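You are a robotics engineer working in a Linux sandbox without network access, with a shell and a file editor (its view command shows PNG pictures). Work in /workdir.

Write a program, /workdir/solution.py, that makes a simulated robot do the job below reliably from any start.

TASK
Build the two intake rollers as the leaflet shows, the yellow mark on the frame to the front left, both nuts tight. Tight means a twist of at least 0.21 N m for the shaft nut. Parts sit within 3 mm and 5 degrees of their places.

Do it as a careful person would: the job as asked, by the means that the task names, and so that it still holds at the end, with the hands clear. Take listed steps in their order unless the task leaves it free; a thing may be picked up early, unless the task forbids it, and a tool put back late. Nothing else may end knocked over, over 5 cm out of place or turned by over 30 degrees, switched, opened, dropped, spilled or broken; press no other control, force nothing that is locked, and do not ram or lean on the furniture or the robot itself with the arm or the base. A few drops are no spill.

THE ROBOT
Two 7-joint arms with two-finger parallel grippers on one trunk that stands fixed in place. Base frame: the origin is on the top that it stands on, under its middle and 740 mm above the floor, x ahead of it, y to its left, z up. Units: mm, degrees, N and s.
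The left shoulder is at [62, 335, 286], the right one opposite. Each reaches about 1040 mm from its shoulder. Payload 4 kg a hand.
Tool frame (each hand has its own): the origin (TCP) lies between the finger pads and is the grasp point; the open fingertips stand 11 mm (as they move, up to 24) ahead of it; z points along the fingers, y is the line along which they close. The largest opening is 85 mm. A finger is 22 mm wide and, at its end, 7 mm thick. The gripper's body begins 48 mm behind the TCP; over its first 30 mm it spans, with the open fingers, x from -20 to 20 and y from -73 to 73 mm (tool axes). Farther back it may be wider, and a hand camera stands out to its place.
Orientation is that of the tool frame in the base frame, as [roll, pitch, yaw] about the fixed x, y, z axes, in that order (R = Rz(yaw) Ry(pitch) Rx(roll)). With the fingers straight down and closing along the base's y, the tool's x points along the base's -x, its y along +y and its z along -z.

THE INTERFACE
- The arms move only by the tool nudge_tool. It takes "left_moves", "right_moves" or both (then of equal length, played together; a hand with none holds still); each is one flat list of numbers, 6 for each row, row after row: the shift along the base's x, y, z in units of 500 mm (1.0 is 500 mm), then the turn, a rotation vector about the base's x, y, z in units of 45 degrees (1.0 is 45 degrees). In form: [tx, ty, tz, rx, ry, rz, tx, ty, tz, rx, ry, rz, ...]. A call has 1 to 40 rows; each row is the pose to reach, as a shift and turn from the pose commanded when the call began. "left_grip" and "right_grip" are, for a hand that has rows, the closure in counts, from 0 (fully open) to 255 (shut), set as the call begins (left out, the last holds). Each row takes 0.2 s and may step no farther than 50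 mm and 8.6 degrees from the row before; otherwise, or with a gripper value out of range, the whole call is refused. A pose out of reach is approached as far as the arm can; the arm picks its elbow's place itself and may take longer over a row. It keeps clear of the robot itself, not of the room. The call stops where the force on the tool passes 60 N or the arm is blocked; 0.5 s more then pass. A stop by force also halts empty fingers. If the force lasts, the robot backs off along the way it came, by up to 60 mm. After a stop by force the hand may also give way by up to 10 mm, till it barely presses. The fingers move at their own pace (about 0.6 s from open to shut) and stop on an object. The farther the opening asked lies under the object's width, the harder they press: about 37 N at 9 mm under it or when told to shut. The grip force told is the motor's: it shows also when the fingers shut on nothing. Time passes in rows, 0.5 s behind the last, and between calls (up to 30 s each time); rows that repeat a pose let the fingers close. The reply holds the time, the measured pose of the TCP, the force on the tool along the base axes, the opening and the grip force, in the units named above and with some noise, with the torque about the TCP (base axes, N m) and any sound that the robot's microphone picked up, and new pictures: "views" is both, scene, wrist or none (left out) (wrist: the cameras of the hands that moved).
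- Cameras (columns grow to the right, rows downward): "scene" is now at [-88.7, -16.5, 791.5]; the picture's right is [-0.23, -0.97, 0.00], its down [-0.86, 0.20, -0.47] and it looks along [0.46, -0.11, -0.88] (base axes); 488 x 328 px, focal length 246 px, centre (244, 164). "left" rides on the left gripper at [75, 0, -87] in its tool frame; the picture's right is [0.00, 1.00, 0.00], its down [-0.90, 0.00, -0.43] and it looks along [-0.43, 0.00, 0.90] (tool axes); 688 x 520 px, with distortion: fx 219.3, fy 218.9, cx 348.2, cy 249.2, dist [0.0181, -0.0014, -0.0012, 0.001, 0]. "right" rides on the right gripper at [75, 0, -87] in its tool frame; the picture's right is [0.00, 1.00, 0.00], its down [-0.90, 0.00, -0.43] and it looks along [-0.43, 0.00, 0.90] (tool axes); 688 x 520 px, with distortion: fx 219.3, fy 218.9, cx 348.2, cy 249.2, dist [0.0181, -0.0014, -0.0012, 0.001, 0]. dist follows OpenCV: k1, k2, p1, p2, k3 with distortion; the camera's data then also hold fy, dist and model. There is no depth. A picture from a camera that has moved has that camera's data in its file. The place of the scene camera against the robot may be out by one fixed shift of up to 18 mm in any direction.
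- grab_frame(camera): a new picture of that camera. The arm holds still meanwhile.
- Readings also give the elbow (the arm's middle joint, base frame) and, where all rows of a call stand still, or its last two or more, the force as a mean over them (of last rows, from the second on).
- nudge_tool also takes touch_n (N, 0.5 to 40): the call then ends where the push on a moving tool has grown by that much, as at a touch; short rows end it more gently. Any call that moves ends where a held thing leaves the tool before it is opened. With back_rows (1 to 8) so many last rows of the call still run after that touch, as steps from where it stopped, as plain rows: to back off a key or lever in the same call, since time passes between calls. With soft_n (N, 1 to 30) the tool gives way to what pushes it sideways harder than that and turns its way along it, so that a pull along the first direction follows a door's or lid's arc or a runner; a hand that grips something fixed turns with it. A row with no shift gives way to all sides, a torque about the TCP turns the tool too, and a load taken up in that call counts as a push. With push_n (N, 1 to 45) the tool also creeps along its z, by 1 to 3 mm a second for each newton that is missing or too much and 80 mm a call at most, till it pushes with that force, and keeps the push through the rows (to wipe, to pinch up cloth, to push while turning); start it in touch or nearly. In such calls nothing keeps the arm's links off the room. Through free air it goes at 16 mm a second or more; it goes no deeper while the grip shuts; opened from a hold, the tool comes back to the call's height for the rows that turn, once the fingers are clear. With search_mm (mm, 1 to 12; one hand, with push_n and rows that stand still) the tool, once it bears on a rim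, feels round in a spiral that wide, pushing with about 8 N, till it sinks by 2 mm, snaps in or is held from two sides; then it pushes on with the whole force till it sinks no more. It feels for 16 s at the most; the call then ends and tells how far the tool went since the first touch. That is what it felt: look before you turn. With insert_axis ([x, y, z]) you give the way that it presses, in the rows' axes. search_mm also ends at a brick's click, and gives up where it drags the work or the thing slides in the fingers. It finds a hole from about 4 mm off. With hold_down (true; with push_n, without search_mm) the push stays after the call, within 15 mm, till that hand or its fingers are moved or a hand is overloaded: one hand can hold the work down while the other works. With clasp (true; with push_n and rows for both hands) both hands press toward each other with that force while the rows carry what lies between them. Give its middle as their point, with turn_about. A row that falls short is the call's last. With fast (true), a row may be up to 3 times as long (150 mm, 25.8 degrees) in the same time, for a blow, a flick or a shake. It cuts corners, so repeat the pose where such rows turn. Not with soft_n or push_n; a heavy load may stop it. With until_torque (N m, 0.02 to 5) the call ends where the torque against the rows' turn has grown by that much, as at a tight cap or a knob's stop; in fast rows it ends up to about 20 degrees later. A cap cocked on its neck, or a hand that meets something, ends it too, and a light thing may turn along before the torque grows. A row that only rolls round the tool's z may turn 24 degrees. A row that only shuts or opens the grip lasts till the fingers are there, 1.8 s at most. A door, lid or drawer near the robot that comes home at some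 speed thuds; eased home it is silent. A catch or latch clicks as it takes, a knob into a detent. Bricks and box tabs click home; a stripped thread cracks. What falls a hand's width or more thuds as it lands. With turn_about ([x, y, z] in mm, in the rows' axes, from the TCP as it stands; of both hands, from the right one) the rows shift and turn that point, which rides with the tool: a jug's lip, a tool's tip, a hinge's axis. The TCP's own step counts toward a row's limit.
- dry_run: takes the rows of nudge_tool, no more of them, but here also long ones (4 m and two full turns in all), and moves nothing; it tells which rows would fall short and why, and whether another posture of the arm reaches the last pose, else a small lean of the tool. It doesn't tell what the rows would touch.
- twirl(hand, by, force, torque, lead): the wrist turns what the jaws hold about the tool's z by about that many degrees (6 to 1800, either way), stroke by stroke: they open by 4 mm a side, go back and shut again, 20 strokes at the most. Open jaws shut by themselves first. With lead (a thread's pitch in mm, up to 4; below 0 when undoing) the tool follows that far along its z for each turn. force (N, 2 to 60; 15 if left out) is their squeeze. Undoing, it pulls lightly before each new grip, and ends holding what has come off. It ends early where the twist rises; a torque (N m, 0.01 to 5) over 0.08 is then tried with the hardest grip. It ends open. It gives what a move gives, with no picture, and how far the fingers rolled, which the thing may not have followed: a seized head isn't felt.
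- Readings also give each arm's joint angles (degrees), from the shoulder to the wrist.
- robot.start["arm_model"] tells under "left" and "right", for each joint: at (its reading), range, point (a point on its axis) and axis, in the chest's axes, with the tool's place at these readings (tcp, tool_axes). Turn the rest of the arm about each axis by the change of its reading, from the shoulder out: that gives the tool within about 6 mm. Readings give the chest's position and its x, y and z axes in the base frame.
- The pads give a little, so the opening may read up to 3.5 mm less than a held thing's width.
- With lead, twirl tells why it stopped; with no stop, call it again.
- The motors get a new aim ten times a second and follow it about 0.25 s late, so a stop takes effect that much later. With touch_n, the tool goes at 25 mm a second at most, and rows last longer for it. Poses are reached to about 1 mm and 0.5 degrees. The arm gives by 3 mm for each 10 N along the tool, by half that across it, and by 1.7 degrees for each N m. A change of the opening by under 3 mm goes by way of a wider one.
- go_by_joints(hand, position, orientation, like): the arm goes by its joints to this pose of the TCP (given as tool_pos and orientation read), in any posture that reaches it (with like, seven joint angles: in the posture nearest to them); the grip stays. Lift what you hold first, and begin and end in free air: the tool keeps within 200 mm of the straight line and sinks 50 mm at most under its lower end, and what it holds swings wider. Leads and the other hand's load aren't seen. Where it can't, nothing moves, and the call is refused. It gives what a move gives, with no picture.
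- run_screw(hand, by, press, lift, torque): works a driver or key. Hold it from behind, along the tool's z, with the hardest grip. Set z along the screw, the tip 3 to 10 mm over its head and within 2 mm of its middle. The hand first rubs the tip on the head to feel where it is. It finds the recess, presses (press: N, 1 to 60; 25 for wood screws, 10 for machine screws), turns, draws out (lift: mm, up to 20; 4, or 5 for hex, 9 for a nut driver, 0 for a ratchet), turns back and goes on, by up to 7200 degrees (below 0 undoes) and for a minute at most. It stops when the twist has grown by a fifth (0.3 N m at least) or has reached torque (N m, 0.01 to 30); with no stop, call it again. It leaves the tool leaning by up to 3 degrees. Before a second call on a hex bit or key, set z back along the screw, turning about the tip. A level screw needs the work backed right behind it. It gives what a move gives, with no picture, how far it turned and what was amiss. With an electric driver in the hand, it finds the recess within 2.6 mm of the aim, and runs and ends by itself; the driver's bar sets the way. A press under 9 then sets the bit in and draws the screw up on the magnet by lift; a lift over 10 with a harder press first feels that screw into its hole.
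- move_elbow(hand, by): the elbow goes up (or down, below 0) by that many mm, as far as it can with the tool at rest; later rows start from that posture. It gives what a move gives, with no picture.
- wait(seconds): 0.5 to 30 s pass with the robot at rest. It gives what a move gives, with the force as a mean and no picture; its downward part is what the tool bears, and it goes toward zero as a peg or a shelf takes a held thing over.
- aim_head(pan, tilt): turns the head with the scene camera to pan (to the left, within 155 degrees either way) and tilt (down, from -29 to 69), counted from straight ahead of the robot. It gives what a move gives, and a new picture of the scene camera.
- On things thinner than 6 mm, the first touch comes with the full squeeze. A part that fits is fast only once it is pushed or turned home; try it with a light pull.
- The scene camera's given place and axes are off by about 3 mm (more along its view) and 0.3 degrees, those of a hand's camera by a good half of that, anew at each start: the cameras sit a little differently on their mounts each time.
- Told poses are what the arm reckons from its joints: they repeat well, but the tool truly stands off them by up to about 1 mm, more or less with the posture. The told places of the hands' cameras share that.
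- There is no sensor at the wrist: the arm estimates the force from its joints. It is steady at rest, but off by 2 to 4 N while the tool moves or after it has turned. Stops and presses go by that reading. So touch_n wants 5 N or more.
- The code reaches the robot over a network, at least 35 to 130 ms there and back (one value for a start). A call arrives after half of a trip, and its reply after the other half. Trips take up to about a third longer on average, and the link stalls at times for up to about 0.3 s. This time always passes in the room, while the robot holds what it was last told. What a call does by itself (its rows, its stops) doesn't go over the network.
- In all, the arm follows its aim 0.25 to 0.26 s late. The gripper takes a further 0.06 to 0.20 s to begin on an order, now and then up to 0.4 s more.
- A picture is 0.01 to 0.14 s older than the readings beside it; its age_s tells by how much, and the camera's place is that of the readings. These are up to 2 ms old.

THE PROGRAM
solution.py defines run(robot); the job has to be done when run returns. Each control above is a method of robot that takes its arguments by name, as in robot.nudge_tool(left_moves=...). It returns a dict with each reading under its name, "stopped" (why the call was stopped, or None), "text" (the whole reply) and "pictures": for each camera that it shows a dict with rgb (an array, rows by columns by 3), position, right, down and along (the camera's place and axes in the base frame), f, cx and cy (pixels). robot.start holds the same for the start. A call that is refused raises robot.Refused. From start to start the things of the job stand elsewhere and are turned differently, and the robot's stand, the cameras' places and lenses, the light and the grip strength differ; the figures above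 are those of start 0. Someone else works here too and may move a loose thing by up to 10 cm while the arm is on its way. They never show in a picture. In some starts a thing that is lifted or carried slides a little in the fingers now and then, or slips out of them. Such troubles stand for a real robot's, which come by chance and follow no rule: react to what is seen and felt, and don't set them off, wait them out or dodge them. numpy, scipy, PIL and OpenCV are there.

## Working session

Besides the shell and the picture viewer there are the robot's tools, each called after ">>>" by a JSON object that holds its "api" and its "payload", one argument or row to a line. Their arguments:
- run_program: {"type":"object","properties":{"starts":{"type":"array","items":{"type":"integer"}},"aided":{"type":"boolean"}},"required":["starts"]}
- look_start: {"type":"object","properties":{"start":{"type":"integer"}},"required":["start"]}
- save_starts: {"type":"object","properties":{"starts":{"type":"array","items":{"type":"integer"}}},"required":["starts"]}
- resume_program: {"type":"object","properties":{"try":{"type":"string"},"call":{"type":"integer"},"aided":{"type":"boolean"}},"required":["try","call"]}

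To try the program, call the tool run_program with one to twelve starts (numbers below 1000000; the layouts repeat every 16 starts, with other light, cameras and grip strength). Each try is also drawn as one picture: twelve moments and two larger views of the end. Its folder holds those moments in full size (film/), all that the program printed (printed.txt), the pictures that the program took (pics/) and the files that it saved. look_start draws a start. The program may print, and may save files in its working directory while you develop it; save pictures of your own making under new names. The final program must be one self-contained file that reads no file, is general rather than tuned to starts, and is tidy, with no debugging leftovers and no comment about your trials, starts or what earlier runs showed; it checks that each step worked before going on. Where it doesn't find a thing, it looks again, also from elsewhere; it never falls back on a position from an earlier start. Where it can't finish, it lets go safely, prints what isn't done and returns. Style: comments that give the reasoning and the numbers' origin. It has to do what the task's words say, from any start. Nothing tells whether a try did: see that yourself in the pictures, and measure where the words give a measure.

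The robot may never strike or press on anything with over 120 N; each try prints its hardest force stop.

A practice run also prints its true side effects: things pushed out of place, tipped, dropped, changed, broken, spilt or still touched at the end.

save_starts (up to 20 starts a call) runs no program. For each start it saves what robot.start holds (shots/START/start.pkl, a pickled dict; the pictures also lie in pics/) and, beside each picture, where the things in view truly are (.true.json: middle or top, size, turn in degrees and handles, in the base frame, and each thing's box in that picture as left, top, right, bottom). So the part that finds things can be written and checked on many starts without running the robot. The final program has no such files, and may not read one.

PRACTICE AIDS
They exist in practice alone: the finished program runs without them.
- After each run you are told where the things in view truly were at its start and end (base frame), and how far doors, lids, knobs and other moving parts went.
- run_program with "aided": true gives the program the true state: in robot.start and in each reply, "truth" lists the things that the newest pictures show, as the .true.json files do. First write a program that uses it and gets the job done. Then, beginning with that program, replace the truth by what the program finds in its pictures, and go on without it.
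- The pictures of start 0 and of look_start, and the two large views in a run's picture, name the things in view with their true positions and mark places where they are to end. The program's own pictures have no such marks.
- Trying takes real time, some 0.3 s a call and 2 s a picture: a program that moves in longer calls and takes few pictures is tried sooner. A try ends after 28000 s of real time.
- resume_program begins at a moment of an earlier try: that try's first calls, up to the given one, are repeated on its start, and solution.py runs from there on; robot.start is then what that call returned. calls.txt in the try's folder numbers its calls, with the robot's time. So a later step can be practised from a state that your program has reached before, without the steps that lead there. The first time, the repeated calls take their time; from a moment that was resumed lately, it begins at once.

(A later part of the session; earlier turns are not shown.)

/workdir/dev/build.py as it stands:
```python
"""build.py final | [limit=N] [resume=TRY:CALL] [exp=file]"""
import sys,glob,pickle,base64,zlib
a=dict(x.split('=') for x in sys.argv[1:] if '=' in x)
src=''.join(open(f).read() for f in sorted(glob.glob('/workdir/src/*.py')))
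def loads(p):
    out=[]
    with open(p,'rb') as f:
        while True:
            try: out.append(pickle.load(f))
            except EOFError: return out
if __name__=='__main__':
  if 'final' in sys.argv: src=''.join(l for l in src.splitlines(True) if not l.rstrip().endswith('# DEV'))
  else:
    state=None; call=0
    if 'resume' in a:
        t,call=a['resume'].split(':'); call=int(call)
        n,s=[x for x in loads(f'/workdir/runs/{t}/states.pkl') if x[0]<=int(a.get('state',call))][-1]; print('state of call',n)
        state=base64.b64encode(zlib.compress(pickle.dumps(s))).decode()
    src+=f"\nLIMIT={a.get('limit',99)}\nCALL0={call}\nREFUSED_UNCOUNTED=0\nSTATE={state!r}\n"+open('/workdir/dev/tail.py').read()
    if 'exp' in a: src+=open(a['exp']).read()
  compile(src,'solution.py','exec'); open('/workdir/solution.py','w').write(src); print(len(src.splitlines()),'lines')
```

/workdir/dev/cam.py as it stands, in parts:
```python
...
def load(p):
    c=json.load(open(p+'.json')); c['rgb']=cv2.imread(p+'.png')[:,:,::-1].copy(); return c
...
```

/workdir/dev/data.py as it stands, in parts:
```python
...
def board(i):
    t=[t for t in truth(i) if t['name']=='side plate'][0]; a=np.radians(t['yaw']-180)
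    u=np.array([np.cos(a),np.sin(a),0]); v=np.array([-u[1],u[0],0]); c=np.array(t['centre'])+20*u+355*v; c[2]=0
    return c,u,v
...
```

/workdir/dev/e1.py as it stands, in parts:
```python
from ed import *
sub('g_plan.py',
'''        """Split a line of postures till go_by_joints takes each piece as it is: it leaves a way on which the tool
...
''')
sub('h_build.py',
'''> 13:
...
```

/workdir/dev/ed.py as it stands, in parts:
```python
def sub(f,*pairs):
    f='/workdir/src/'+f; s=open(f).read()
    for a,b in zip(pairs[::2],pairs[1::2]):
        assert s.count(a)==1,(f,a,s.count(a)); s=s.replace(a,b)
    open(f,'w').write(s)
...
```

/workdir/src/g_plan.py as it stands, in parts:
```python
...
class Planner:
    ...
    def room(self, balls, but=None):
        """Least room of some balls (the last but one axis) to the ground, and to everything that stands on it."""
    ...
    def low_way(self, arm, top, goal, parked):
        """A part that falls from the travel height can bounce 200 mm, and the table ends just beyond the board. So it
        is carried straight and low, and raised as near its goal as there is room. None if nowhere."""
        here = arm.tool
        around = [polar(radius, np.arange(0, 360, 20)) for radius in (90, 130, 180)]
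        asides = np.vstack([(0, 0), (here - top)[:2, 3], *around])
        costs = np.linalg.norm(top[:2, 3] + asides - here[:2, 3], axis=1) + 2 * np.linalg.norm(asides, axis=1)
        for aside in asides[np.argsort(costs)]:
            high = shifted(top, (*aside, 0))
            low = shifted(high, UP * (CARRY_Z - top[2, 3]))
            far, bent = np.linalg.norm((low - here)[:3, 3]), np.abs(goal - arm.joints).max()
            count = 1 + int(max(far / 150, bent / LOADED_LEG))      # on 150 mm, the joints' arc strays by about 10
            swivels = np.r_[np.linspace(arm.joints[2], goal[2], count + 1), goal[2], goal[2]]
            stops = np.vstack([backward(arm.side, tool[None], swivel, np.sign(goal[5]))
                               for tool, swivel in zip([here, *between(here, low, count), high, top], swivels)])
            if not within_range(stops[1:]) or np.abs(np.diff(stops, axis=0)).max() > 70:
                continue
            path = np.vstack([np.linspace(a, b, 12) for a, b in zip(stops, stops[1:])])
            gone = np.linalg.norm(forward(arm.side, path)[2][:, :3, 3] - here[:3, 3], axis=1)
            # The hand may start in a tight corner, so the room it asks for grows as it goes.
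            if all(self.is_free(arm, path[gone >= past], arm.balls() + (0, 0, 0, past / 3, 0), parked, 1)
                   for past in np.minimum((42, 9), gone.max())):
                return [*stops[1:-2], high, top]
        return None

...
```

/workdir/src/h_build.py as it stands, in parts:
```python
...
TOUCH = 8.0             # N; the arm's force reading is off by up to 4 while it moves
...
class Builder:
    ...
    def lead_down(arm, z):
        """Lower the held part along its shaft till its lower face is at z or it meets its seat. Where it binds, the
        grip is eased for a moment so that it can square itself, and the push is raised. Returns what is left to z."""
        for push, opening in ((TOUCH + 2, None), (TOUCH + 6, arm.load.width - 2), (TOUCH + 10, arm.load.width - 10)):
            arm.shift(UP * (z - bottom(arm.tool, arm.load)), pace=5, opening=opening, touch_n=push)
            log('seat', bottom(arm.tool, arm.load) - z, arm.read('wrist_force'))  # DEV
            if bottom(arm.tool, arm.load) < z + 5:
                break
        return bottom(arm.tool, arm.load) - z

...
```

```bash
cd /workdir/dev && python3 - <<'E'
from ed import *
sub('h_build.py','''        for push, opening in ((TOUCH + 2, None), (TOUCH + 6, arm.load.width - 2), (TOUCH + 10, arm.load.width - 10)):
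''','''        width = arm.load.width
        for push, opening in ((TOUCH + 2, None), (TOUCH + 6, width - 3.5), (TOUCH + 10, width - 10)):
''')
sub('g_plan.py','''        is carried straight and low, and raised as near its goal as there is room. None if nowhere."""''',
'''        is carried straight and low, and raised near its goal and away from that edge. None if there is no room."""''',
'''        for aside in asides[np.argsort(costs)]:''','''        costs += 1.5 * np.maximum(asides @ self.bench.board[:2, 0], 0)
        for aside in asides[np.argsort(costs)]:''')
E
export OMP_NUM_THREADS=1 OPENBLAS_NUM_THREADS=1; python3 mock.py "[1,6]" | grep -v take & python3 mock.py "[8,13]" | grep -v take; wait; cd ..; awk 'length>120 && !/# DEV$/' src/*.py; sed -n 60,130p src/a_geom.py | head -5; sed -n 178,443p src/e_bench.py
```

```text
start 1
   90/1 90/1 90/1 90/2 90/1 180/1 130/2 90/3 90/2 90/2 90/2 90/2 130/2 90/4 90/1 180/2 180/3 90/2
   clock 1005 swings 59 cpu 75
start 6
   90/1 90/1 90/2 90/1 180/1 90/1 90/3 90/2 180/2 180/2 90/1 180/3 130/1 90/1 180/2 180/2 90/2
   clock 959 swings 51 cpu 64
start 8
   90/1 90/1 180/2 180/1 90/1 90/2 180/1 90/2 90/1 90/2 130/2 90/1 130/1 90/2 180/2 180/2 90/2
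   clock 942 swings 43 cpu 75
start 13
   90/1 180/1 90/1 130/2 90/1 130/2 90/2 90/1 180/3 130/1 90/3 90/2 90/3 130/1 180/2 180/2 90/2
   clock 992 swings 64 cpu 67

# ---------------------------------------------------------------------------------------------------------------------
# Poses (4 x 4 matrices)
# ---------------------------------------------------------------------------------------------------------------------

    if kind == 'short':
        return cv2.medianBlur(halved, 23) * 2.0
    return cv2.morphologyEx(cv2.medianBlur(halved, 13), cv2.MORPH_OPEN, np.ones((9, 9))) * 2.0


def resting(bench, kind, place, rotation):
    """Pose of a part at a place, lowered onto what is under it. A leaning part has its foot on the lower surface."""
    where = pose(place, rotation)
    corners = SHAPES[kind].corners(where)
    flat = abs(wrap(tilt_of(where), 90)) < 1
    floor = bench.support(place) if flat else bench.support(corners[corners[:, 2].argmin()], -3.0)
    return shifted(where, UP * (floor - corners[:, 2].min()))


def best_shifts(views, shape, guesses, span):
    """The guesses, each shifted level by up to span to where it matches the edges best, best first."""
    shifts = lattice(np.arange(-span, span + 0.1, 1.2), np.arange(-span, span + 0.1, 1.2), [0])
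    found = []
    for where in guesses:
        score = sum(edge_match(view, where, shape.outline(view, where)[::2], shifts) for view in views)
        found.append((score.max(), shifted(where, shifts[score.argmax()])))
    return [where for _, where in sorted(found, key=lambda item: -item[0])]


def nearest_views(views, place, count):
    """The nearest views that show a place whole, unless they are much farther off than the first. They are all of one
    camera, since the two disagree by a few mm."""
    rim = place + circle(14, 0, 8)[:, :3]
    costs = [np.linalg.norm(view.position - place) / (view.sees(rim).mean() + 0.01) ** 2 for view in views]
    near = [views[i] for i in np.argsort(costs) if costs[i] < 1.6 * min(costs)]
    return [view for view in near if view.camera == near[0].camera][:count]


class Patch:
    """A round cut-out of a picture about a place, to tell which pose of a ring explains it best."""

    def __init__(self, view, bench, kind, place):
        self.kind, self.eye = kind, view.position
        size = np.hypot(RADIUS[kind], HEIGHT[kind] / 2) + 6
        across = unit(np.cross(place - self.eye, view.axes[1]))
        a, b = np.meshgrid(*[np.linspace(-size, size, 56)] * 2)
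        points = place + a[..., None] * across + b[..., None] * unit(np.cross(place - self.eye, across))
        self.rays = unit(points - self.eye)
        self.used = (np.hypot(a, b) < size) & view.sees(points)
        self.shown = self.used[np.hypot(a, b) < size - 5].mean()
        self.colours = np.sqrt(view.colours(points)[self.used])
        self.blur = 0.9 * np.linalg.norm(place - self.eye) / view.focal[0] / (2 * size / 55)     # 0.9 px, in cells
        self.floor = self.level(float(bench.support(place)))
        # The flat things behind it. Their edges come as several bands, for walls, shade and the error of their place.
        self.grounds = [np.ones(a.shape)]
        for base, half, middle, heights in ((bench.board, TABLE_HALF, TABLE, (0,)),
                                            (bench.board, BOARD_HALF, 0, (BOARD_TOP, 0)),
                                            (bench.board, LABEL_HALF, LABEL, (BOARD_TOP,)),
                                            (bench.frame, FRAME_HALF, 0, (FRAME_TOP, 20, BOARD_TOP))):
            beyond = [(np.abs(apply(inverse(base), self.level(z))[..., :2] - middle) - half).max(-1) for z in heights]
            bands = [beyond[0] < -1.2, np.min(beyond, 0) < -1.2, np.min(beyond, 0) < 1.2]
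            self.grounds += [band for band in bands if 0 < band.mean() < 1]
        self.variance = self.unexplained(self.grounds)

    def level(self, z):
        return self.eye + self.rays * ((z - self.eye[2]) / np.minimum(self.rays[..., 2:], -0.1))

    def unexplained(self, layers):
        """What is left of the patch when each layer is given the colour that suits it best."""
        blurred = cv2.GaussianBlur(np.dstack(layers).astype(np.float32), (0, 0), self.blur)
        basis = np.atleast_3d(blurred)[self.used].astype(float)
        tones = np.linalg.solve(basis.T @ basis + 0.1 * np.eye(len(layers)), basis.T @ self.colours)
        return ((basis @ tones - self.colours) ** 2).sum() + 0.03 * self.colours.size + 1e-6

    def explained(self, where):
        """Share of the patch's variance that goes when a ring (face, wall, bore and shade) is drawn at a pose."""
        eye, rays = apply(inverse(where), self.eye), self.rays @ where[:3, :3]
        radius, bore, shape = RADIUS[self.kind], BORE[self.kind], SHAPES[self.kind]
        steep = np.where(np.abs(rays[..., 2]) < 1e-6, 1e-6, rays[..., 2])
        enter, leave = np.sort([(side - eye[2]) / steep for side in (shape.foot, shape.top)], 0)
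        first, last = (np.linalg.norm(eye[:2] + t[..., None] * rays[..., :2], axis=-1) for t in (enter, leave))
        a, b = (rays[..., :2] ** 2).sum(-1) + 1e-9, rays[..., :2] @ eye[:2]
        root = b * b - a * (eye[:2] @ eye[:2] - radius ** 2)
        meet = (-b - np.sqrt(np.maximum(root, 0))) / a
        wall = (root > 0) & (meet > enter) & (meet < leave)
        upward = (eye[:2] + meet[..., None] * rays[..., :2]) @ where[2, :2] / radius
        hole = first < bore
        through = hole & (last < bore)
        outside = ~wall & (first >= radius)
        shade = np.exp(-(np.linalg.norm(self.floor[..., :2] - where[:2, 3], axis=-1) / (1.4 * radius)) ** 2)
        layers = [(first < radius) & ~hole, wall, wall * upward, hole & ~through, through, outside * shade]
        share = 1 - self.unexplained(layers + [outside * ground for ground in self.grounds]) / self.variance
        # The dark bore of a white spacer would fit as a black one, were it not for its light face.
        lit = (layers[0] * abs(where[2, 2]) + np.maximum(layers[2], 0))[self.used] ** 4 + 1e-9
        red, _, blue = (np.average(self.colours, 0, lit) / np.average(self.colours, 0, outside[self.used] + 1e-9)) ** 2
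        return self.shown * share * {'short': ramp(red, 1.25, 1.0), 'long': ramp(blue, 0.9, 1.15)}.get(self.kind, 1.0)


def leans_on_something(bench, kind, where):
    """Whether a tilted ring meets the board's edge, a fixture or another part 8 mm up or more: none is lower."""
    half = HEIGHT[kind] / 2
    rings = [(r, -np.sign(where[2, 2]) * half) for r in (0.2, 0.4, 0.6, 0.8)] + [(1, z) for z in (-half, 0, half)]
    skin = apply(where, np.vstack([circle(RADIUS[kind] * r, z, 24)[:, :3] for r, z in rings]))
    foot = skin[skin[:, 2].argmin()]
    raised = skin[(skin[:, 2] > foot[2] + 8) & ((skin - where[:3, 3])[:, :2] @ (foot - where[:3, 3])[:2] < 0)]
    gaps = [box_distance(apply(inverse(bench.board), raised), BOARD_HALF, BOARD_TOP), bench.fixture_distance(raised)]
    gaps += [part.distance(raised) for part in bench.parts if part.distance(where[None, :3, 3])[0] > 3]
    steep = 2 * RADIUS[kind] * np.sqrt(1 - where[2, 2] ** 2) > 8
    return steep and len(raised) > 0 and abs(np.min(gaps)) < 3


def locate_ring(views, bench, kind, place):
    """Pose of a round part near a place: upright, lying on its side, or leaning on something next to it."""
    shape, views = SHAPES[kind], nearest_views(views, place, 2)
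    spins = [np.eye(3)]
    if kind in WHEELS:
        spins = [rot_z(yaw) @ rot_y(flip) for yaw in range(0, 60, 6) for flip in (0, 180)]
    upright = best_shifts(views, shape, [resting(bench, kind, place, spin) for spin in spins], 9)[0]

    def tipped(angles, headings):
        rotations = [turn(rot_z(heading)[:, 1] * angle) @ upright[:3, :3] for angle in angles for heading in headings]
        return best_shifts(views, shape, [resting(bench, kind, place, rotation) for rotation in rotations], 6)

    def settled(where, freedom):
        for reach in (2, 2, 1.5, 1.5):
            where = resting(bench, kind, where[:3, 3], where[:3, :3])
            where, share = fit_outline(views, where, shape.outline, freedom, (reach,))
        return where, share

    guesses = [upright] + tipped([90], range(0, 360 if kind == 'nut' else 180, 15))[:3]
    slants = [15, 30] if kind in WHEELS else [25, 45, 65]
    if kind == 'nut':
        guesses, slants = guesses + tipped([180], [0]), slants + [115, 135, 155]
    fits = [settled(where, FLAT) for where in guesses]
    for where in tipped(slants, range(0, 360, 30))[:4]:
        where, share = settled(where, (1, 1, 0, 1, 1, 1))
        if abs(wrap(tilt_of(where), 90)) > 8:
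            fits.append((where, share))
    # A wheel has edges enough to be judged by them; a plain ring has not.
    patches = [] if kind in WHEELS else [Patch(view, bench, kind, place) for view in views]
    parts = []
    for where, share in fits:
        score = share + COLOURED
        if patches:
            score = np.cbrt(max(np.mean([patch.explained(where) for patch in patches]), 0) ** 2 * share)
        if abs(wrap(tilt_of(where), 90)) > 8:       # more freedom always fits a little better
            score -= (0.05 if kind == 'nut' else 0.02) if leans_on_something(bench, kind, where) else 0.15
        if kind == 'nut' and tilt_of(where) > 150:      # from above, half the collar's edges are brass on brass
            score += 0.07
        parts.append(Part(kind, where, score))
    return max(parts, key=lambda part: part.score)


def locate_plate(views, bench, place):
    """Pose of the plate: on its rails, flat on something else, or with one side on a rail or peg."""
    shape, views = SHAPES['plate'], nearest_views(views, place, 3)
    xs, ys = place[:2, None] + np.arange(-130, 130, 3.0)
    fits = []
    for floor in (RAIL_TOP, float(bench.support(place))):
        z = floor + HEIGHT['plate'] / 2
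        blue = mean_over(views, lattice(xs, ys, [z]), lambda rgb: likeness('plate', rgb, None) - 0.5)
        guess = shifted(best_rectangle(blue, xs, ys, PLATE_HALF, 15, np.arange(-90, 90, 3)), UP * z)
        fits.append(fit_outline(views, best_shifts(views, shape, [guess], 7)[0], shape.outline, FLAT, (3, 2, 1.5, 1.5)))
    rails = apply(bench.board, np.c_[RAILS, [RAIL_TOP] * 2])
    if Part('plate', fits[0][0]).distance(rails).max() < 1:
        return Part('plate', fits[0][0], fits[0][1] + COLOURED)
    for guess, _ in fits[:2]:
        where, share = fit_outline(views, guess, shape.outline, FREE, (5, 4, 3, 2, 1.5, 1.5))
        fits.append((resting(bench, 'plate', where[:3, 3], where[:3, :3]), share - 0.1))
    where, share = max(fits, key=lambda fit: fit[1])
    return Part('plate', where, share + COLOURED)


def locate(views, bench, kind, place):
    return locate_plate(views, bench, place) if kind == 'plate' else locate_ring(views, bench, kind, place)


def find_parts(views, bench, middle=TABLE, half=TABLE_HALF, known=(), expected=()):
    """Loose parts in a stretch of the table (board axes), other than the known ones. The places of expected ones are
    tried whatever their colour. Coloured kinds go first, as their shade and glare would pass for spacers."""
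    found, mark = [], apply(bench.frame, (*MARK, FRAME_TOP))
    spots = colour_spots(views, bench, middle, half)

    def is_new(place):
        return all(part.distance(place[None])[0] > 6 for part in [*known, *found])

    def sightings(kind):
        for part in expected:
            if part.kind == kind:
                again = locate(views, bench, kind, part.place)
                again.score += 0.08 * (np.linalg.norm(again.place - part.place) < 6)
                yield again
        fresh = [(colour, place) for colour, place in spots[kind]
                 if is_new(place) and (kind != 'nut' or np.hypot(*(place - mark)[:2]) > 15)]
        for colour, place in fresh[:bench.unbuilt(kind) + (6 if kind == 'long' else 2)]:
            likely = ramp(colour, 0.0, 0.45 if kind == 'short' else 0.25)
            if likely > SIGHTING:
                part = locate(views, bench, kind, place)
                part.score *= likely
                yield part

    for kinds in (WHEELS, ('plate',), ('nut',), ('short', 'long')):
        parts = [part for kind in kinds if bench.unbuilt(kind) for part in sightings(kind)]
        for part in sorted(parts, key=lambda part: -part.score):
            if part.score > SIGHTING and is_new(part.place):
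                found.append(part)
    return bench.likeliest(found)


def held_outline(tool, kind):
    """outline_for of a part in the fingers. Where it sinks into a pad, the edge is the pad's."""
    def outline(view, where):
        rows = SHAPES[kind].outline(view, where)
        x, y, _ = np.abs(apply(inverse(tool) @ where, rows[:, :3])).T
        return rows[(x > PAD_HALF) | (y < view.opening / 2 - 1.2)]
    return outline


def locate_held(view, tool, load):
    """Pose of a held ring or plate, and the share of its edges found. The pads leave it free to slide between them, to
    tip about the line on which they close and to roll about its bore."""
    expected, outline = tool @ load.pose, held_outline(tool, load.kind)
    bore = expected[:3, 2]
    axes = np.c_[unit(np.cross(tool[:3, 1], bore)), tool[:3, 1], bore]
    if abs(bore @ tool[:3, 1]) > 0.7:       # held by its faces
        axes = tool[:3, :3]
    slides = lattice(np.arange(-12, 12.1, 0.8), [0], np.arange(-9, 9.1, 1.5))
    best = (-np.inf, expected)
    for tip, roll in product(range(-24, 25, 4), (-10, -5, 0, 5, 10) if load.kind in WHEELS else (0,)):
        guess = pose(expected[:3, 3], turn(axes[:, 1] * tip) @ turn(bore * roll) @ expected[:3, :3])
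        score = edge_match(view, guess, outline(view, guess)[::2], slides @ axes.T)
        score -= 0.004 * (np.linalg.norm(slides, axis=1) + abs(tip) / 2)        # most likely it is where it was
        if score.max() > best[0]:
            best = (score.max(), shifted(guess, axes @ slides[score.argmax()]))
    return fit_outline([view], best[1], outline, (1, 1, 1, 0, 1, 1), (2, 1.5, 1.2, 1.2), axes=axes)


def locate_held_nut(view, tool, load, lifted):
    """The same for a nut, which is seen at a slant and whose knurled rim tells its distance to 5 mm only. But till it
    is lifted its height is known, and from then on only its weight makes it slide. The first look also tells whether
    it sits askew or with its collar the other way."""
    expected, outline = tool @ load.pose, held_outline(tool, 'nut')
    axes = np.c_[UP if lifted else unit(np.cross(tool[:3, 1], UP)), tool[:3, 1], UP]
    slides = lattice(np.arange(-12, 12.1, 0.6), np.arange(-1, 1.1, 0.5), [0]) @ axes.T
    fits = []
    tips, freedom = ([0], SLIDE) if lifted else ([0, -15, 15, 180], (1, 1, 0, 0, 1, 0))
    for tip in tips:
        guess = nudged(expected, np.r_[0, 0, 0, tip * tool[:3, 1]])
        score = edge_match(view, guess, outline(view, guess), slides) - 0.004 * np.linalg.norm(slides, axis=1)
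        guess = shifted(guess, slides[score.argmax()])
        fits.append(fit_outline([view], guess, outline, freedom, (2, 2, 1.5, 1.2), axes=axes))
    log('nut shares', [fit[1] for fit in fits])  # DEV
    # The more edges a pose shows, the less likely it is that a share of them matches by chance.
    return max(fits, key=lambda fit: fit[1] * np.sqrt(len(outline(view, fit[0]))))


def locate_tip(view, place):
    """The end of a stud near a place, or None. From plumb above its flat mirrors the ceiling light, so it is a bright
    disc, which in dim light merges with its chamfer. Blue is left out, which makes the plate dark."""
    tint = np.array([0.6, 0.4, 0.0])
    across = np.arange(-5.4, 5.5, 0.3)
    shifts = place + lattice(across, across, [0])
    fits = []
    for radius in TIP_RADII:
        inside, outside = (view.colours(shifts[:, None] + circle(radius + gap, 0, 20)[:, :3]) @ tint
                           for gap in (-0.7, 0.9))
        guess = pose(shifts[np.minimum(inside - outside, 60).mean(1).argmax()])
        fits.append(fit_outline([view], guess, lambda *_: circle(radius, 0, 24), SLIDE, (1.5, 1.2), tint))
    where, share = max(fits, key=lambda fit: fit[1])
    log('tip shares', [fit[1] for fit in fits])  # DEV
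    return where[:3, 3] if share > 0.6 else None
```

```bash
cd /workdir && cp -r src src_032 && python3 dev/build.py final && grep -n "log(\|checkpoint\|DEV" solution.py; python3 -m pyflakes solution.py 2>&1 | head; python3 -c "import solution"; rm -rf __pycache__; md5sum solution.py
```

```text
2119 lines
208:    """log(R/G) and log(G/B): they don't change with exposure, and a colour cast only shifts them."""
209:    logs = np.log(rgb + 5)
433:        grey = cv2.GaussianBlur(np.log(view.rgb[..., 1] + 20), (0, 0), 1.0)
python3.13: No module named pyflakes
837218617b6e1ff4fa6c0d5f5ee141b6  solution.py
```

>>> {"api": "run_program", "payload": {
  "starts": [43,47,50,52]
}}

```text
start 43: the program ran to its end; ended at 1110 s after 444 calls; force stops 0; side effects: none; picture: runs/032_start43/film.png
truly, at the start (base frame, mm): long spacer middle [330.0, -292.0, 24.0], turned 47.0 degrees; green intake wheel middle [250.0, -67.0, 21.0], turned -135.0 degrees; short spacer middle [438.0, -265.0, 18.0], turned -56.0 degrees; orange intake wheel middle [724.0, 66.0, 21.0], turned -151.0 degrees; short spacer middle [675.0, 4.0, 18.0], turned 41.0 degrees; green intake wheel middle [587.0, 141.0, 21.0], turned 137.0 degrees; short spacer middle [140.0, -253.0, 6.0], turned 63.0 degrees; short spacer middle [733.0, -16.0, 6.0], turned -68.0 degrees; orange intake wheel middle [531.0, -215.0, 17.0], turned -27.0 degrees; short spacer middle [505.0, -150.0, 18.0], turned -107.0 degrees; green intake wheel middle [194.0, -309.0, 16.0], turned -114.0 degrees; short spacer middle [695.0, -62.0, 11.0], turned 42.0 degrees; orange intake wheel middle [583.0, -34.0, 21.0], turned -137.0 degrees; long spacer middle [735.0, 333.0, 13.0], turned -90.0 degrees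; side plate middle [233.0, -255.0, 26.0], turned 135.0 degrees; shaft nut middle [682.0, 293.0, 19.0], turned 45.0 degrees
truly, at the end (base frame, mm): green intake wheel middle [446.0, -43.0, 63.0], turned -135.0 degrees; orange intake wheel middle [523.0, 35.0, 114.0], turned 165.0 degrees; green intake wheel middle [523.0, 35.0, 82.0], turned 165.0 degrees; orange intake wheel middle [446.0, -43.0, 95.0], turned -15.0 degrees; green intake wheel middle [445.0, -42.0, 126.0], turned -75.0 degrees; orange intake wheel middle [523.0, 35.0, 51.0], turned -135.0 degrees; side plate middle [484.0, -4.0, 154.0], turned -135.0 degrees; shaft nut middle [446.0, -42.0, 165.0], turned -16.0 degrees; shaft nut middle [523.0, 35.0, 165.0], turned 90.0 degrees; drill pack charger cord middle [107.0, 693.0, 29.0]
Both rollers are built and both nuts are tight.

start 47: the program ran to its end; ended at 1143 s after 448 calls; force stops 0; side effects: none; picture: runs/032_start47/film.png
truly, at the start (base frame, mm): long spacer middle [486.0, -357.0, 13.0], turned -121.0 degrees; green intake wheel middle [630.0, -53.0, 21.0], turned 66.0 degrees; short spacer middle [612.0, -215.0, 18.0], turned 45.0 degrees; orange intake wheel middle [671.0, 147.0, 19.0], turned 83.0 degrees; short spacer middle [440.0, 499.0, 12.0], turned 135.0 degrees; green intake wheel middle [423.0, 314.0, 21.0], turned 175.0 degrees; short spacer middle [629.0, 30.0, 18.0], turned 87.0 degrees; short spacer middle [559.0, 362.0, 18.0], turned -132.0 degrees; orange intake wheel middle [674.0, -163.0, 18.0], turned -176.0 degrees; short spacer middle [489.0, -209.0, 18.0], turned -70.0 degrees; green intake wheel middle [513.0, -64.0, 21.0], turned 14.0 degrees; short spacer middle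 [510.0, 313.0, 18.0], turned -30.0 degrees; orange intake wheel middle [676.0, 351.0, 18.0], turned 170.0 degrees; long spacer middle [330.0, 352.0, 13.0], turned -97.0 degrees; side plate middle [495.0, -265.0, 26.0], turned -180.0 degrees; shaft nut middle [425.0, 440.0, 19.0], turned 90.0 degrees
truly, at the end (base frame, mm): green intake wheel middle [495.0, 145.0, 82.0], turned 90.0 degrees; orange intake wheel middle [495.0, 145.0, 114.0], turned 30.0 degrees; green intake wheel middle [495.0, 35.0, 126.0], turned 150.0 degrees; orange intake wheel middle [495.0, 145.0, 51.0], turned -90.0 degrees; green intake wheel middle [495.0, 35.0, 63.0], turned 31.0 degrees; orange intake wheel middle [495.0, 35.0, 95.0], turned 151.0 degrees; side plate middle [495.0, 91.0, 154.0], turned -90.0 degrees; shaft nut middle [495.0, 145.0, 165.0], turned -11.0 degrees; shaft nut middle [495.0, 35.0, 165.0], turned 77.0 degrees
shaft nut: the part slipped out of the fingers
Both rollers are built and both nuts are tight.

start 50: the program ran to its end; ended at 1200 s after 486 calls; force stops 0; side effects: none; picture: runs/032_start50/film.png
truly, at the start (base frame, mm): long spacer middle [466.0, -324.0, 13.0], turned -179.0 degrees; green intake wheel middle [518.0, -78.0, 21.0], turned 176.0 degrees; short spacer middle [560.0, -322.0, 11.0], turned -3.0 degrees; orange intake wheel middle [390.0, 533.0, 10.0], turned -92.0 degrees; short spacer middle [534.0, 319.0, 18.0], turned -167.0 degrees; green intake wheel middle [398.0, 322.0, 21.0], turned -117.0 degrees; short spacer middle [679.0, 228.0, 6.0], turned -36.0 degrees; short spacer middle [549.0, 227.0, 18.0], turned 14.0 degrees; orange intake wheel middle [625.0, -2.0, 21.0], turned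 -43.0 degrees; short spacer middle [674.0, -110.0, 12.0], turned -81.0 degrees; green intake wheel middle [377.0, -175.0, 21.0], turned 55.0 degrees; short spacer middle [450.0, 213.0, 18.0], turned 108.0 degrees; orange intake wheel middle [675.0, 395.0, 18.0], turned -140.0 degrees; long spacer middle [323.0, 438.0, 13.0], turned -145.0 degrees; side plate middle [495.0, -265.0, 26.0], turned -180.0 degrees; shaft nut middle [417.0, 457.0, 19.0], turned -143.0 degrees
truly, at the end (base frame, mm): green intake wheel middle [495.0, 35.0, 63.0], turned -150.0 degrees; orange intake wheel middle [495.0, 145.0, 114.0], turned -150.0 degrees; green intake wheel middle [495.0, 145.0, 82.0], turned -149.0 degrees; orange intake wheel middle [495.0, 145.0, 51.0], turned -30.0 degrees; green intake wheel middle [495.0, 35.0, 126.0], turned 90.0 degrees; orange intake wheel middle [495.0, 35.0, 95.0], turned -150.0 degrees; side plate middle [495.0, 90.0, 154.0], turned -90.0 degrees; shaft nut middle [495.0, 145.0, 165.0], turned 131.0 degrees; shaft nut middle [495.0, 35.0, 165.0], turned 55.0 degrees
orange wheel: a finger met something on the way down
orange wheel: the part slipped out of the fingers
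Both rollers are built and both nuts are tight.

start 52: the program ran to its end; ended at 1175 s after 452 calls; force stops 0; side effects: none; picture: runs/032_start52/film.png
truly, at the start (base frame, mm): long spacer middle [141.0, -294.0, 13.0], turned 124.0 degrees; green intake wheel middle [329.0, -330.0, 21.0], turned -136.0 degrees; short spacer middle [613.0, 93.0, 18.0], turned -139.0 degrees; orange intake wheel middle [759.0, 329.0, 10.0], turned 124.0 degrees; short spacer middle [651.0, -64.0, 18.0], turned -140.0 degrees; green intake wheel middle [804.0, 53.0, 16.0], turned -55.0 degrees; short spacer middle [141.0, -255.0, 11.0], turned 138.0 degrees; short spacer middle [731.0, -39.0, 6.0], turned -144.0 degrees; orange intake wheel middle [431.0, -296.0, 21.0], turned -13.0 degrees; short spacer middle [281.0, -233.0, 18.0], turned 108.0 degrees; green intake wheel middle [161.0, -112.0, 16.0], turned -84.0 degrees; short spacer middle [619.0, 260.0, 18.0], turned 132.0 degrees; orange intake wheel middle [586.0, -134.0, 21.0], turned 102.0 degrees; long spacer middle [599.0, 210.0, 24.0], turned 53.0 degrees; side plate middle [233.0, -255.0, 26.0], turned 135.0 degrees; shaft nut middle [682.0, 293.0, 19.0], turned 45.0 degrees
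truly, at the end (base frame, mm): green intake wheel middle [446.0, -42.0, 63.0], turned -75.0 degrees; orange intake wheel middle [446.0, -43.0, 95.0], turned 105.0 degrees; green intake wheel middle [523.0, 35.0, 82.0], turned -75.0 degrees; short spacer middle [445.0, -42.0, 110.0], turned -164.0 degrees; orange intake wheel middle [523.0, 35.0, 114.0], turned -15.0 degrees; short spacer middle [523.0, 35.0, 98.0], turned 111.0 degrees; green intake wheel middle [445.0, -43.0, 126.0], turned -15.0 degrees; orange intake wheel middle [523.0, 35.0, 51.0], turned 105.0 degrees; side plate middle [484.0, -4.0, 154.0], turned -135.0 degrees; shaft nut middle [445.0, -43.0, 165.0], turned -15.0 degrees; shaft nut middle [523.0, 35.0, 165.0], turned 73.0 degrees; drill pack charger cord middle [107.0, 693.0, 29.0]
Both rollers are built and both nuts are tight.
```

View /workdir/runs/032_start50/film.png

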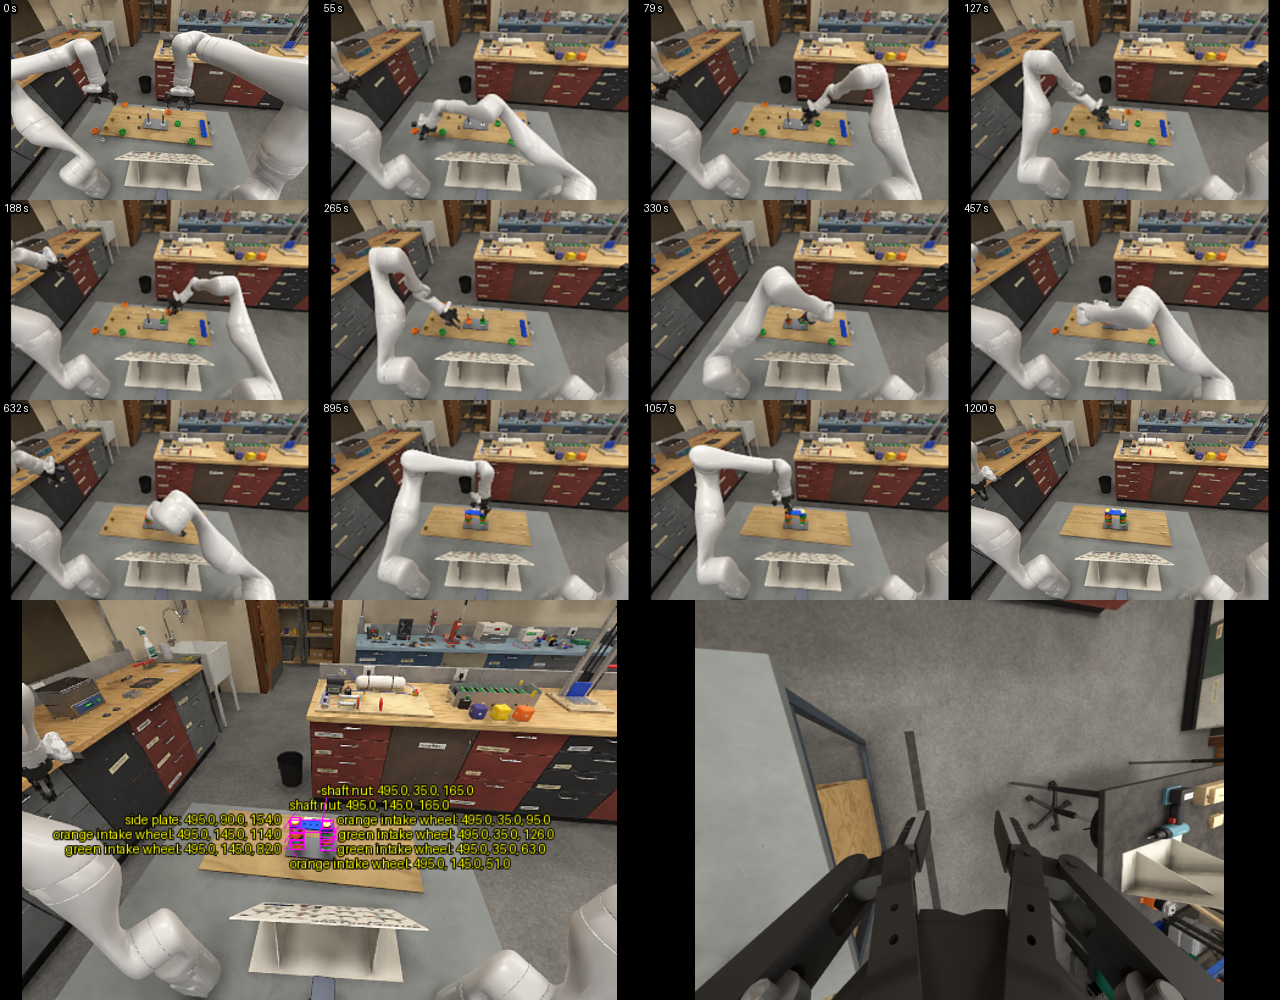

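```bash
cd /workdir; ls runs/032_start50 runs/032_start50/film; ls runs/032_start50/pics | tail -20; tail -30 runs/032_start50/calls.txt | tr '\n' ';'
```

```text
runs/032_start50:
calls.txt
film
film.png
pics
printed.txt
solution.py

runs/032_start50/film:
00_0s.png
01_55s.png
02_79s.png
03_127s.png
04_188s.png
05_265s.png
06_330s.png
07_457s.png
08_632s.png
09_895s.png
10_1057s.png
11_1200s.png
475_left.json
475_left.png
477_left.json
477_left.png
484_left.json
484_left.png
488_left.json
488_left.png
505_left.json
505_left.png
507_left.json
507_left.png
511_left.json
511_left.png
513_left.json
513_left.png
520_left.json
520_left.png
524_left.json
524_left.png
457 969.3 s grab_frame;458 972.5 s nudge_tool;459 975.0 s nudge_tool;460 976.4 s nudge_tool;461 976.5 s grab_frame;462 978.2 s nudge_tool;463 978.3 s grab_frame;464 980.0 s go_by_joints;465 981.5 s go_by_joints;466 983.1 s nudge_tool;467 984.4 s nudge_tool;468 985.6 s nudge_tool;469 987.0 s nudge_tool;470 987.1 s grab_frame;471 988.5 s nudge_tool;472 989.9 s nudge_tool;473 991.5 s nudge_tool;474 991.5 s grab_frame;475 993.2 s nudge_tool;476 994.5 s nudge_tool;477 995.5 s nudge_tool;478 1057.0 s twirl;479 1058.0 s nudge_tool;480 1129.6 s twirl;481 1130.6 s nudge_tool;482 1183.4 s twirl;483 1184.3 s nudge_tool;484 1195.8 s twirl;485 1197.1 s nudge_tool;486 1200.3 s go_by_joints;
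```

>>> {"api": "run_program", "payload": {
  "starts": [48,49,51,57]
}}

```text
start 48: the program ran to its end; ended at 1267 s after 502 calls; force stops 0; side effects: none; picture: runs/033_start48/film.png
truly, at the start (base frame, mm): long spacer middle [500.0, -262.0, 11.0], turned 45.0 degrees; green intake wheel middle [553.0, -115.0, 21.0], turned -72.0 degrees; short spacer middle [162.0, -113.0, 6.0], turned -4.0 degrees; orange intake wheel middle [801.0, 183.0, 19.0], turned -130.0 degrees; short spacer middle [437.0, 145.0, 12.0], turned 52.0 degrees; green intake wheel middle [538.0, 217.0, 21.0], turned -111.0 degrees; short spacer middle [173.0, -190.0, 18.0], turned -107.0 degrees; short spacer middle [568.0, 66.0, 18.0], turned -87.0 degrees; orange intake wheel middle [332.0, -368.0, 21.0], turned -171.0 degrees; short spacer middle [252.0, -384.0, 18.0], turned -139.0 degrees; green intake wheel middle [488.0, -164.0, 21.0], turned 68.0 degrees; short spacer middle [723.0, 350.0, 6.0], turned -34.0 degrees; orange intake wheel middle [657.0, -56.0, 21.0], turned 144.0 degrees; long spacer middle [754.0, 256.0, 13.0], turned 97.0 degrees; side plate middle [198.0, -290.0, 26.0], turned 135.0 degrees; shaft nut middle [647.0, 258.0, 19.0], turned 45.0 degrees
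truly, at the end (base frame, mm): green intake wheel middle [488.0, 0.0, 82.0], turned -75.0 degrees; orange intake wheel middle [488.0, 0.0, 114.0], turned -135.0 degrees; green intake wheel middle [410.0, -78.0, 126.0], turned -135.0 degrees; orange intake wheel middle [410.0, -78.0, 95.0], turned 165.0 degrees; green intake wheel middle [410.0, -78.0, 63.0], turned 105.0 degrees; orange intake wheel middle [488.0, 0.0, 51.0], turned 164.0 degrees; side plate middle [449.0, -39.0, 154.0], turned -135.0 degrees; shaft nut middle [488.0, 0.0, 165.0], turned 21.0 degrees; shaft nut middle [410.0, -78.0, 165.0], turned 121.0 degrees
short spacer: the fingers did not close on the part
short spacer: the part has shifted in the fingers
Both rollers are built and both nuts are tight.

start 49: the program ran to its end; ended at 1141 s after 450 calls; force stops 0; side effects: none; picture: runs/033_start49/film.png
truly, at the start (base frame, mm): long spacer middle [570.0, 99.0, 24.0], turned 19.0 degrees; green intake wheel middle [420.0, -75.0, 21.0], turned 107.0 degrees; short spacer middle [644.0, 215.0, 18.0], turned -24.0 degrees; orange intake wheel middle [582.0, 419.0, 21.0], turned 140.0 degrees; short spacer middle [697.0, 379.0, 6.0], turned 54.0 degrees; green intake wheel middle [475.0, 539.0, 10.0], turned -94.0 degrees; short spacer middle [634.0, 27.0, 18.0], turned -48.0 degrees; short spacer middle [645.0, 153.0, 18.0], turned -44.0 degrees; orange intake wheel middle [654.0, -68.0, 21.0], turned -111.0 degrees; short spacer middle [477.0, -173.0, 18.0], turned 16.0 degrees; green intake wheel middle [679.0, -203.0, 17.0], turned 147.0 degrees; short spacer middle [349.0, 257.0, 6.0], turned -116.0 degrees; orange intake wheel middle [603.0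, 320.0, 21.0], turned 63.0 degrees; long spacer middle [331.0, 300.0, 11.0], turned 91.0 degrees; side plate middle [495.0, -265.0, 26.0], turned -180.0 degrees; shaft nut middle [406.0, 449.0, 19.0], turned -165.0 degrees
truly, at the end (base frame, mm): green intake wheel middle [494.0, 145.0, 82.0], turned 90.0 degrees; orange intake wheel middle [494.0, 145.0, 114.0], turned 90.0 degrees; green intake wheel middle [495.0, 35.0, 126.0], turned -150.0 degrees; orange intake wheel middle [494.0, 145.0, 51.0], turned -89.0 degrees; green intake wheel middle [495.0, 35.0, 63.0], turned -150.0 degrees; orange intake wheel middle [495.0, 35.0, 95.0], turned 30.0 degrees; side plate middle [494.0, 90.0, 154.0], turned -90.0 degrees; shaft nut middle [494.0, 145.0, 165.0], turned 120.0 degrees; shaft nut middle [495.0, 35.0, 165.0], turned 176.0 degrees
orange wheel: the ring binds on the shaft
Both rollers are built and both nuts are tight.

start 51: the program ran to its end; ended at 1276 s after 528 calls; force stops 0; side effects: none; picture: runs/033_start51/film.png
truly, at the start (base frame, mm): long spacer middle [679.0, -60.0, 13.0], turned -34.0 degrees; green intake wheel middle [420.0, -75.0, 21.0], turned 107.0 degrees; short spacer middle [550.0, -170.0, 18.0], turned 14.0 degrees; orange intake wheel middle [464.0, 270.0, 21.0], turned 32.0 degrees; short spacer middle [351.0, 445.0, 6.0], turned 79.0 degrees; green intake wheel middle [320.0, 374.0, 10.0], turned 2.0 degrees; short spacer middle [570.0, 152.0, 18.0], turned -71.0 degrees; short spacer middle [581.0, 84.0, 18.0], turned -127.0 degrees; orange intake wheel middle [469.0, -361.0, 10.0], turned 100.0 degrees; short spacer middle [639.0, 115.0, 18.0], turned 13.0 degrees; green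 intake wheel middle [632.0, -234.0, 21.0], turned 125.0 degrees; short spacer middle [317.0, 527.0, 6.0], turned 104.0 degrees; orange intake wheel middle [556.0, 374.0, 21.0], turned -102.0 degrees; long spacer middle [632.0, 219.0, 24.0], turned -67.0 degrees; side plate middle [495.0, -265.0, 26.0], turned 180.0 degrees; shaft nut middle [425.0, 440.0, 19.0], turned 90.0 degrees
truly, at the end (base frame, mm): green intake wheel middle [495.0, 145.0, 82.0], turned 150.0 degrees; orange intake wheel middle [495.0, 145.0, 51.0], turned 30.0 degrees; short spacer middle [495.0, 145.0, 98.0], turned -4.0 degrees; green intake wheel middle [495.0, 35.0, 126.0], turned -91.0 degrees; orange intake wheel middle [495.0, 35.0, 95.0], turned 91.0 degrees; green intake wheel middle [495.0, 35.0, 63.0], turned 151.0 degrees; orange intake wheel middle [495.0, 145.0, 114.0], turned -150.0 degrees; long spacer middle [495.0, 35.0, 41.0], turned -77.0 degrees; side plate middle [495.0, 90.0, 154.0], turned -90.0 degrees; shaft nut middle [495.0, 35.0, 165.0], turned 11.0 degrees; shaft nut middle [495.0, 145.0, 165.0], turned 97.0 degrees
short spacer: the part slipped out of the fingers
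short spacer: the fingers did not close on the part
shaft nut: the part slipped out of the fingers
shaft nut: the part slipped out of the fingers
shaft nut: the fingers did not close on the part
shaft nut: the part slipped out of the fingers
Both rollers are built and both nuts are tight.

start 57: the program ran to its end; ended at 1216 s after 516 calls; force stops 0; side effects: none; picture: runs/033_start57/film.png
truly, at the start (base frame, mm): long spacer middle [418.0, -195.0, 24.0], turned 122.0 degrees; green intake wheel middle [556.0, -169.0, 21.0], turned 21.0 degrees; short spacer middle [455.0, -300.0, 11.0], turned -139.0 degrees; orange intake wheel middle [616.0, 340.0, 16.0], turned 53.0 degrees; short spacer middle [762.0, 51.0, 18.0], turned 178.0 degrees; green intake wheel middle [738.0, 363.0, 10.0], turned -159.0 degrees; short spacer middle [157.0, -151.0, 18.0], turned -176.0 degrees; short spacer middle [711.0, 199.0, 18.0], turned -38.0 degrees; orange intake wheel middle [303.0, -181.0, 21.0], turned 25.0 degrees; short spacer middle [325.0, -318.0, 18.0], turned 174.0 degrees; green intake wheel middle [266.0, -68.0, 21.0], turned 112.0 degrees; short spacer middle [460.0, 145.0, 18.0], turned -141.0 degrees; orange intake wheel middle [627.0, -62.0, 21.0], turned 25.0 degrees; long spacer middle [658.0, 134.0, 24.0], turned -61.0 degrees; side plate middle [233.0, -255.0, 26.0], turned 135.0 degrees; shaft nut middle [702.0, 288.0, 19.0], turned 70.0 degrees
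truly, at the end (base frame, mm): green intake wheel middle [445.0, -43.0, 63.0], turned 46.0 degrees; orange intake wheel middle [523.0, 35.0, 114.0], turned -15.0 degrees; green intake wheel middle [445.0, -43.0, 126.0], turned 165.0 degrees; orange intake wheel middle [445.0, -43.0, 95.0], turned 105.0 degrees; short spacer middle [523.0, 35.0, 98.0], turned -135.0 degrees; green intake wheel middle [523.0, 35.0, 82.0], turned 165.0 degrees; orange intake wheel middle [523.0, 35.0, 51.0], turned 45.0 degrees; side plate middle [484.0, -4.0, 154.0], turned -135.0 degrees; shaft nut middle [445.0, -43.0, 165.0], turned -41.0 degrees; shaft nut middle [523.0, 35.0, 165.0], turned -68.0 degrees; drill pack charger cord middle [107.0, 693.0, 29.0]
Both rollers are built and both nuts are tight.
```

```bash
cd /workdir; for r in runs/032_* runs/033_*; do echo -n "$r twirls: "; awk '$4=="twirl"{printf "%.0f ", $2-p} {p=$2}' $r/calls.txt; echo; done
```

```text
runs/032_start43 twirls: 62 61 52 11 61 72 52 12 
runs/032_start47 twirls: 62 72 51 12 61 72 52 11 
runs/032_start50 twirls: 62 61 52 12 62 72 53 12 
runs/032_start52 twirls: 62 61 52 12 62 72 52 12 
runs/033_start48 twirls: 62 61 53 14 61 60 68 11 
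runs/033_start49 twirls: 61 72 52 12 62 72 51 12 
runs/033_start51 twirls: 63 60 52 12 63 61 52 12 
runs/033_start57 twirls: 62 73 51 11 63 60 53 11 
```

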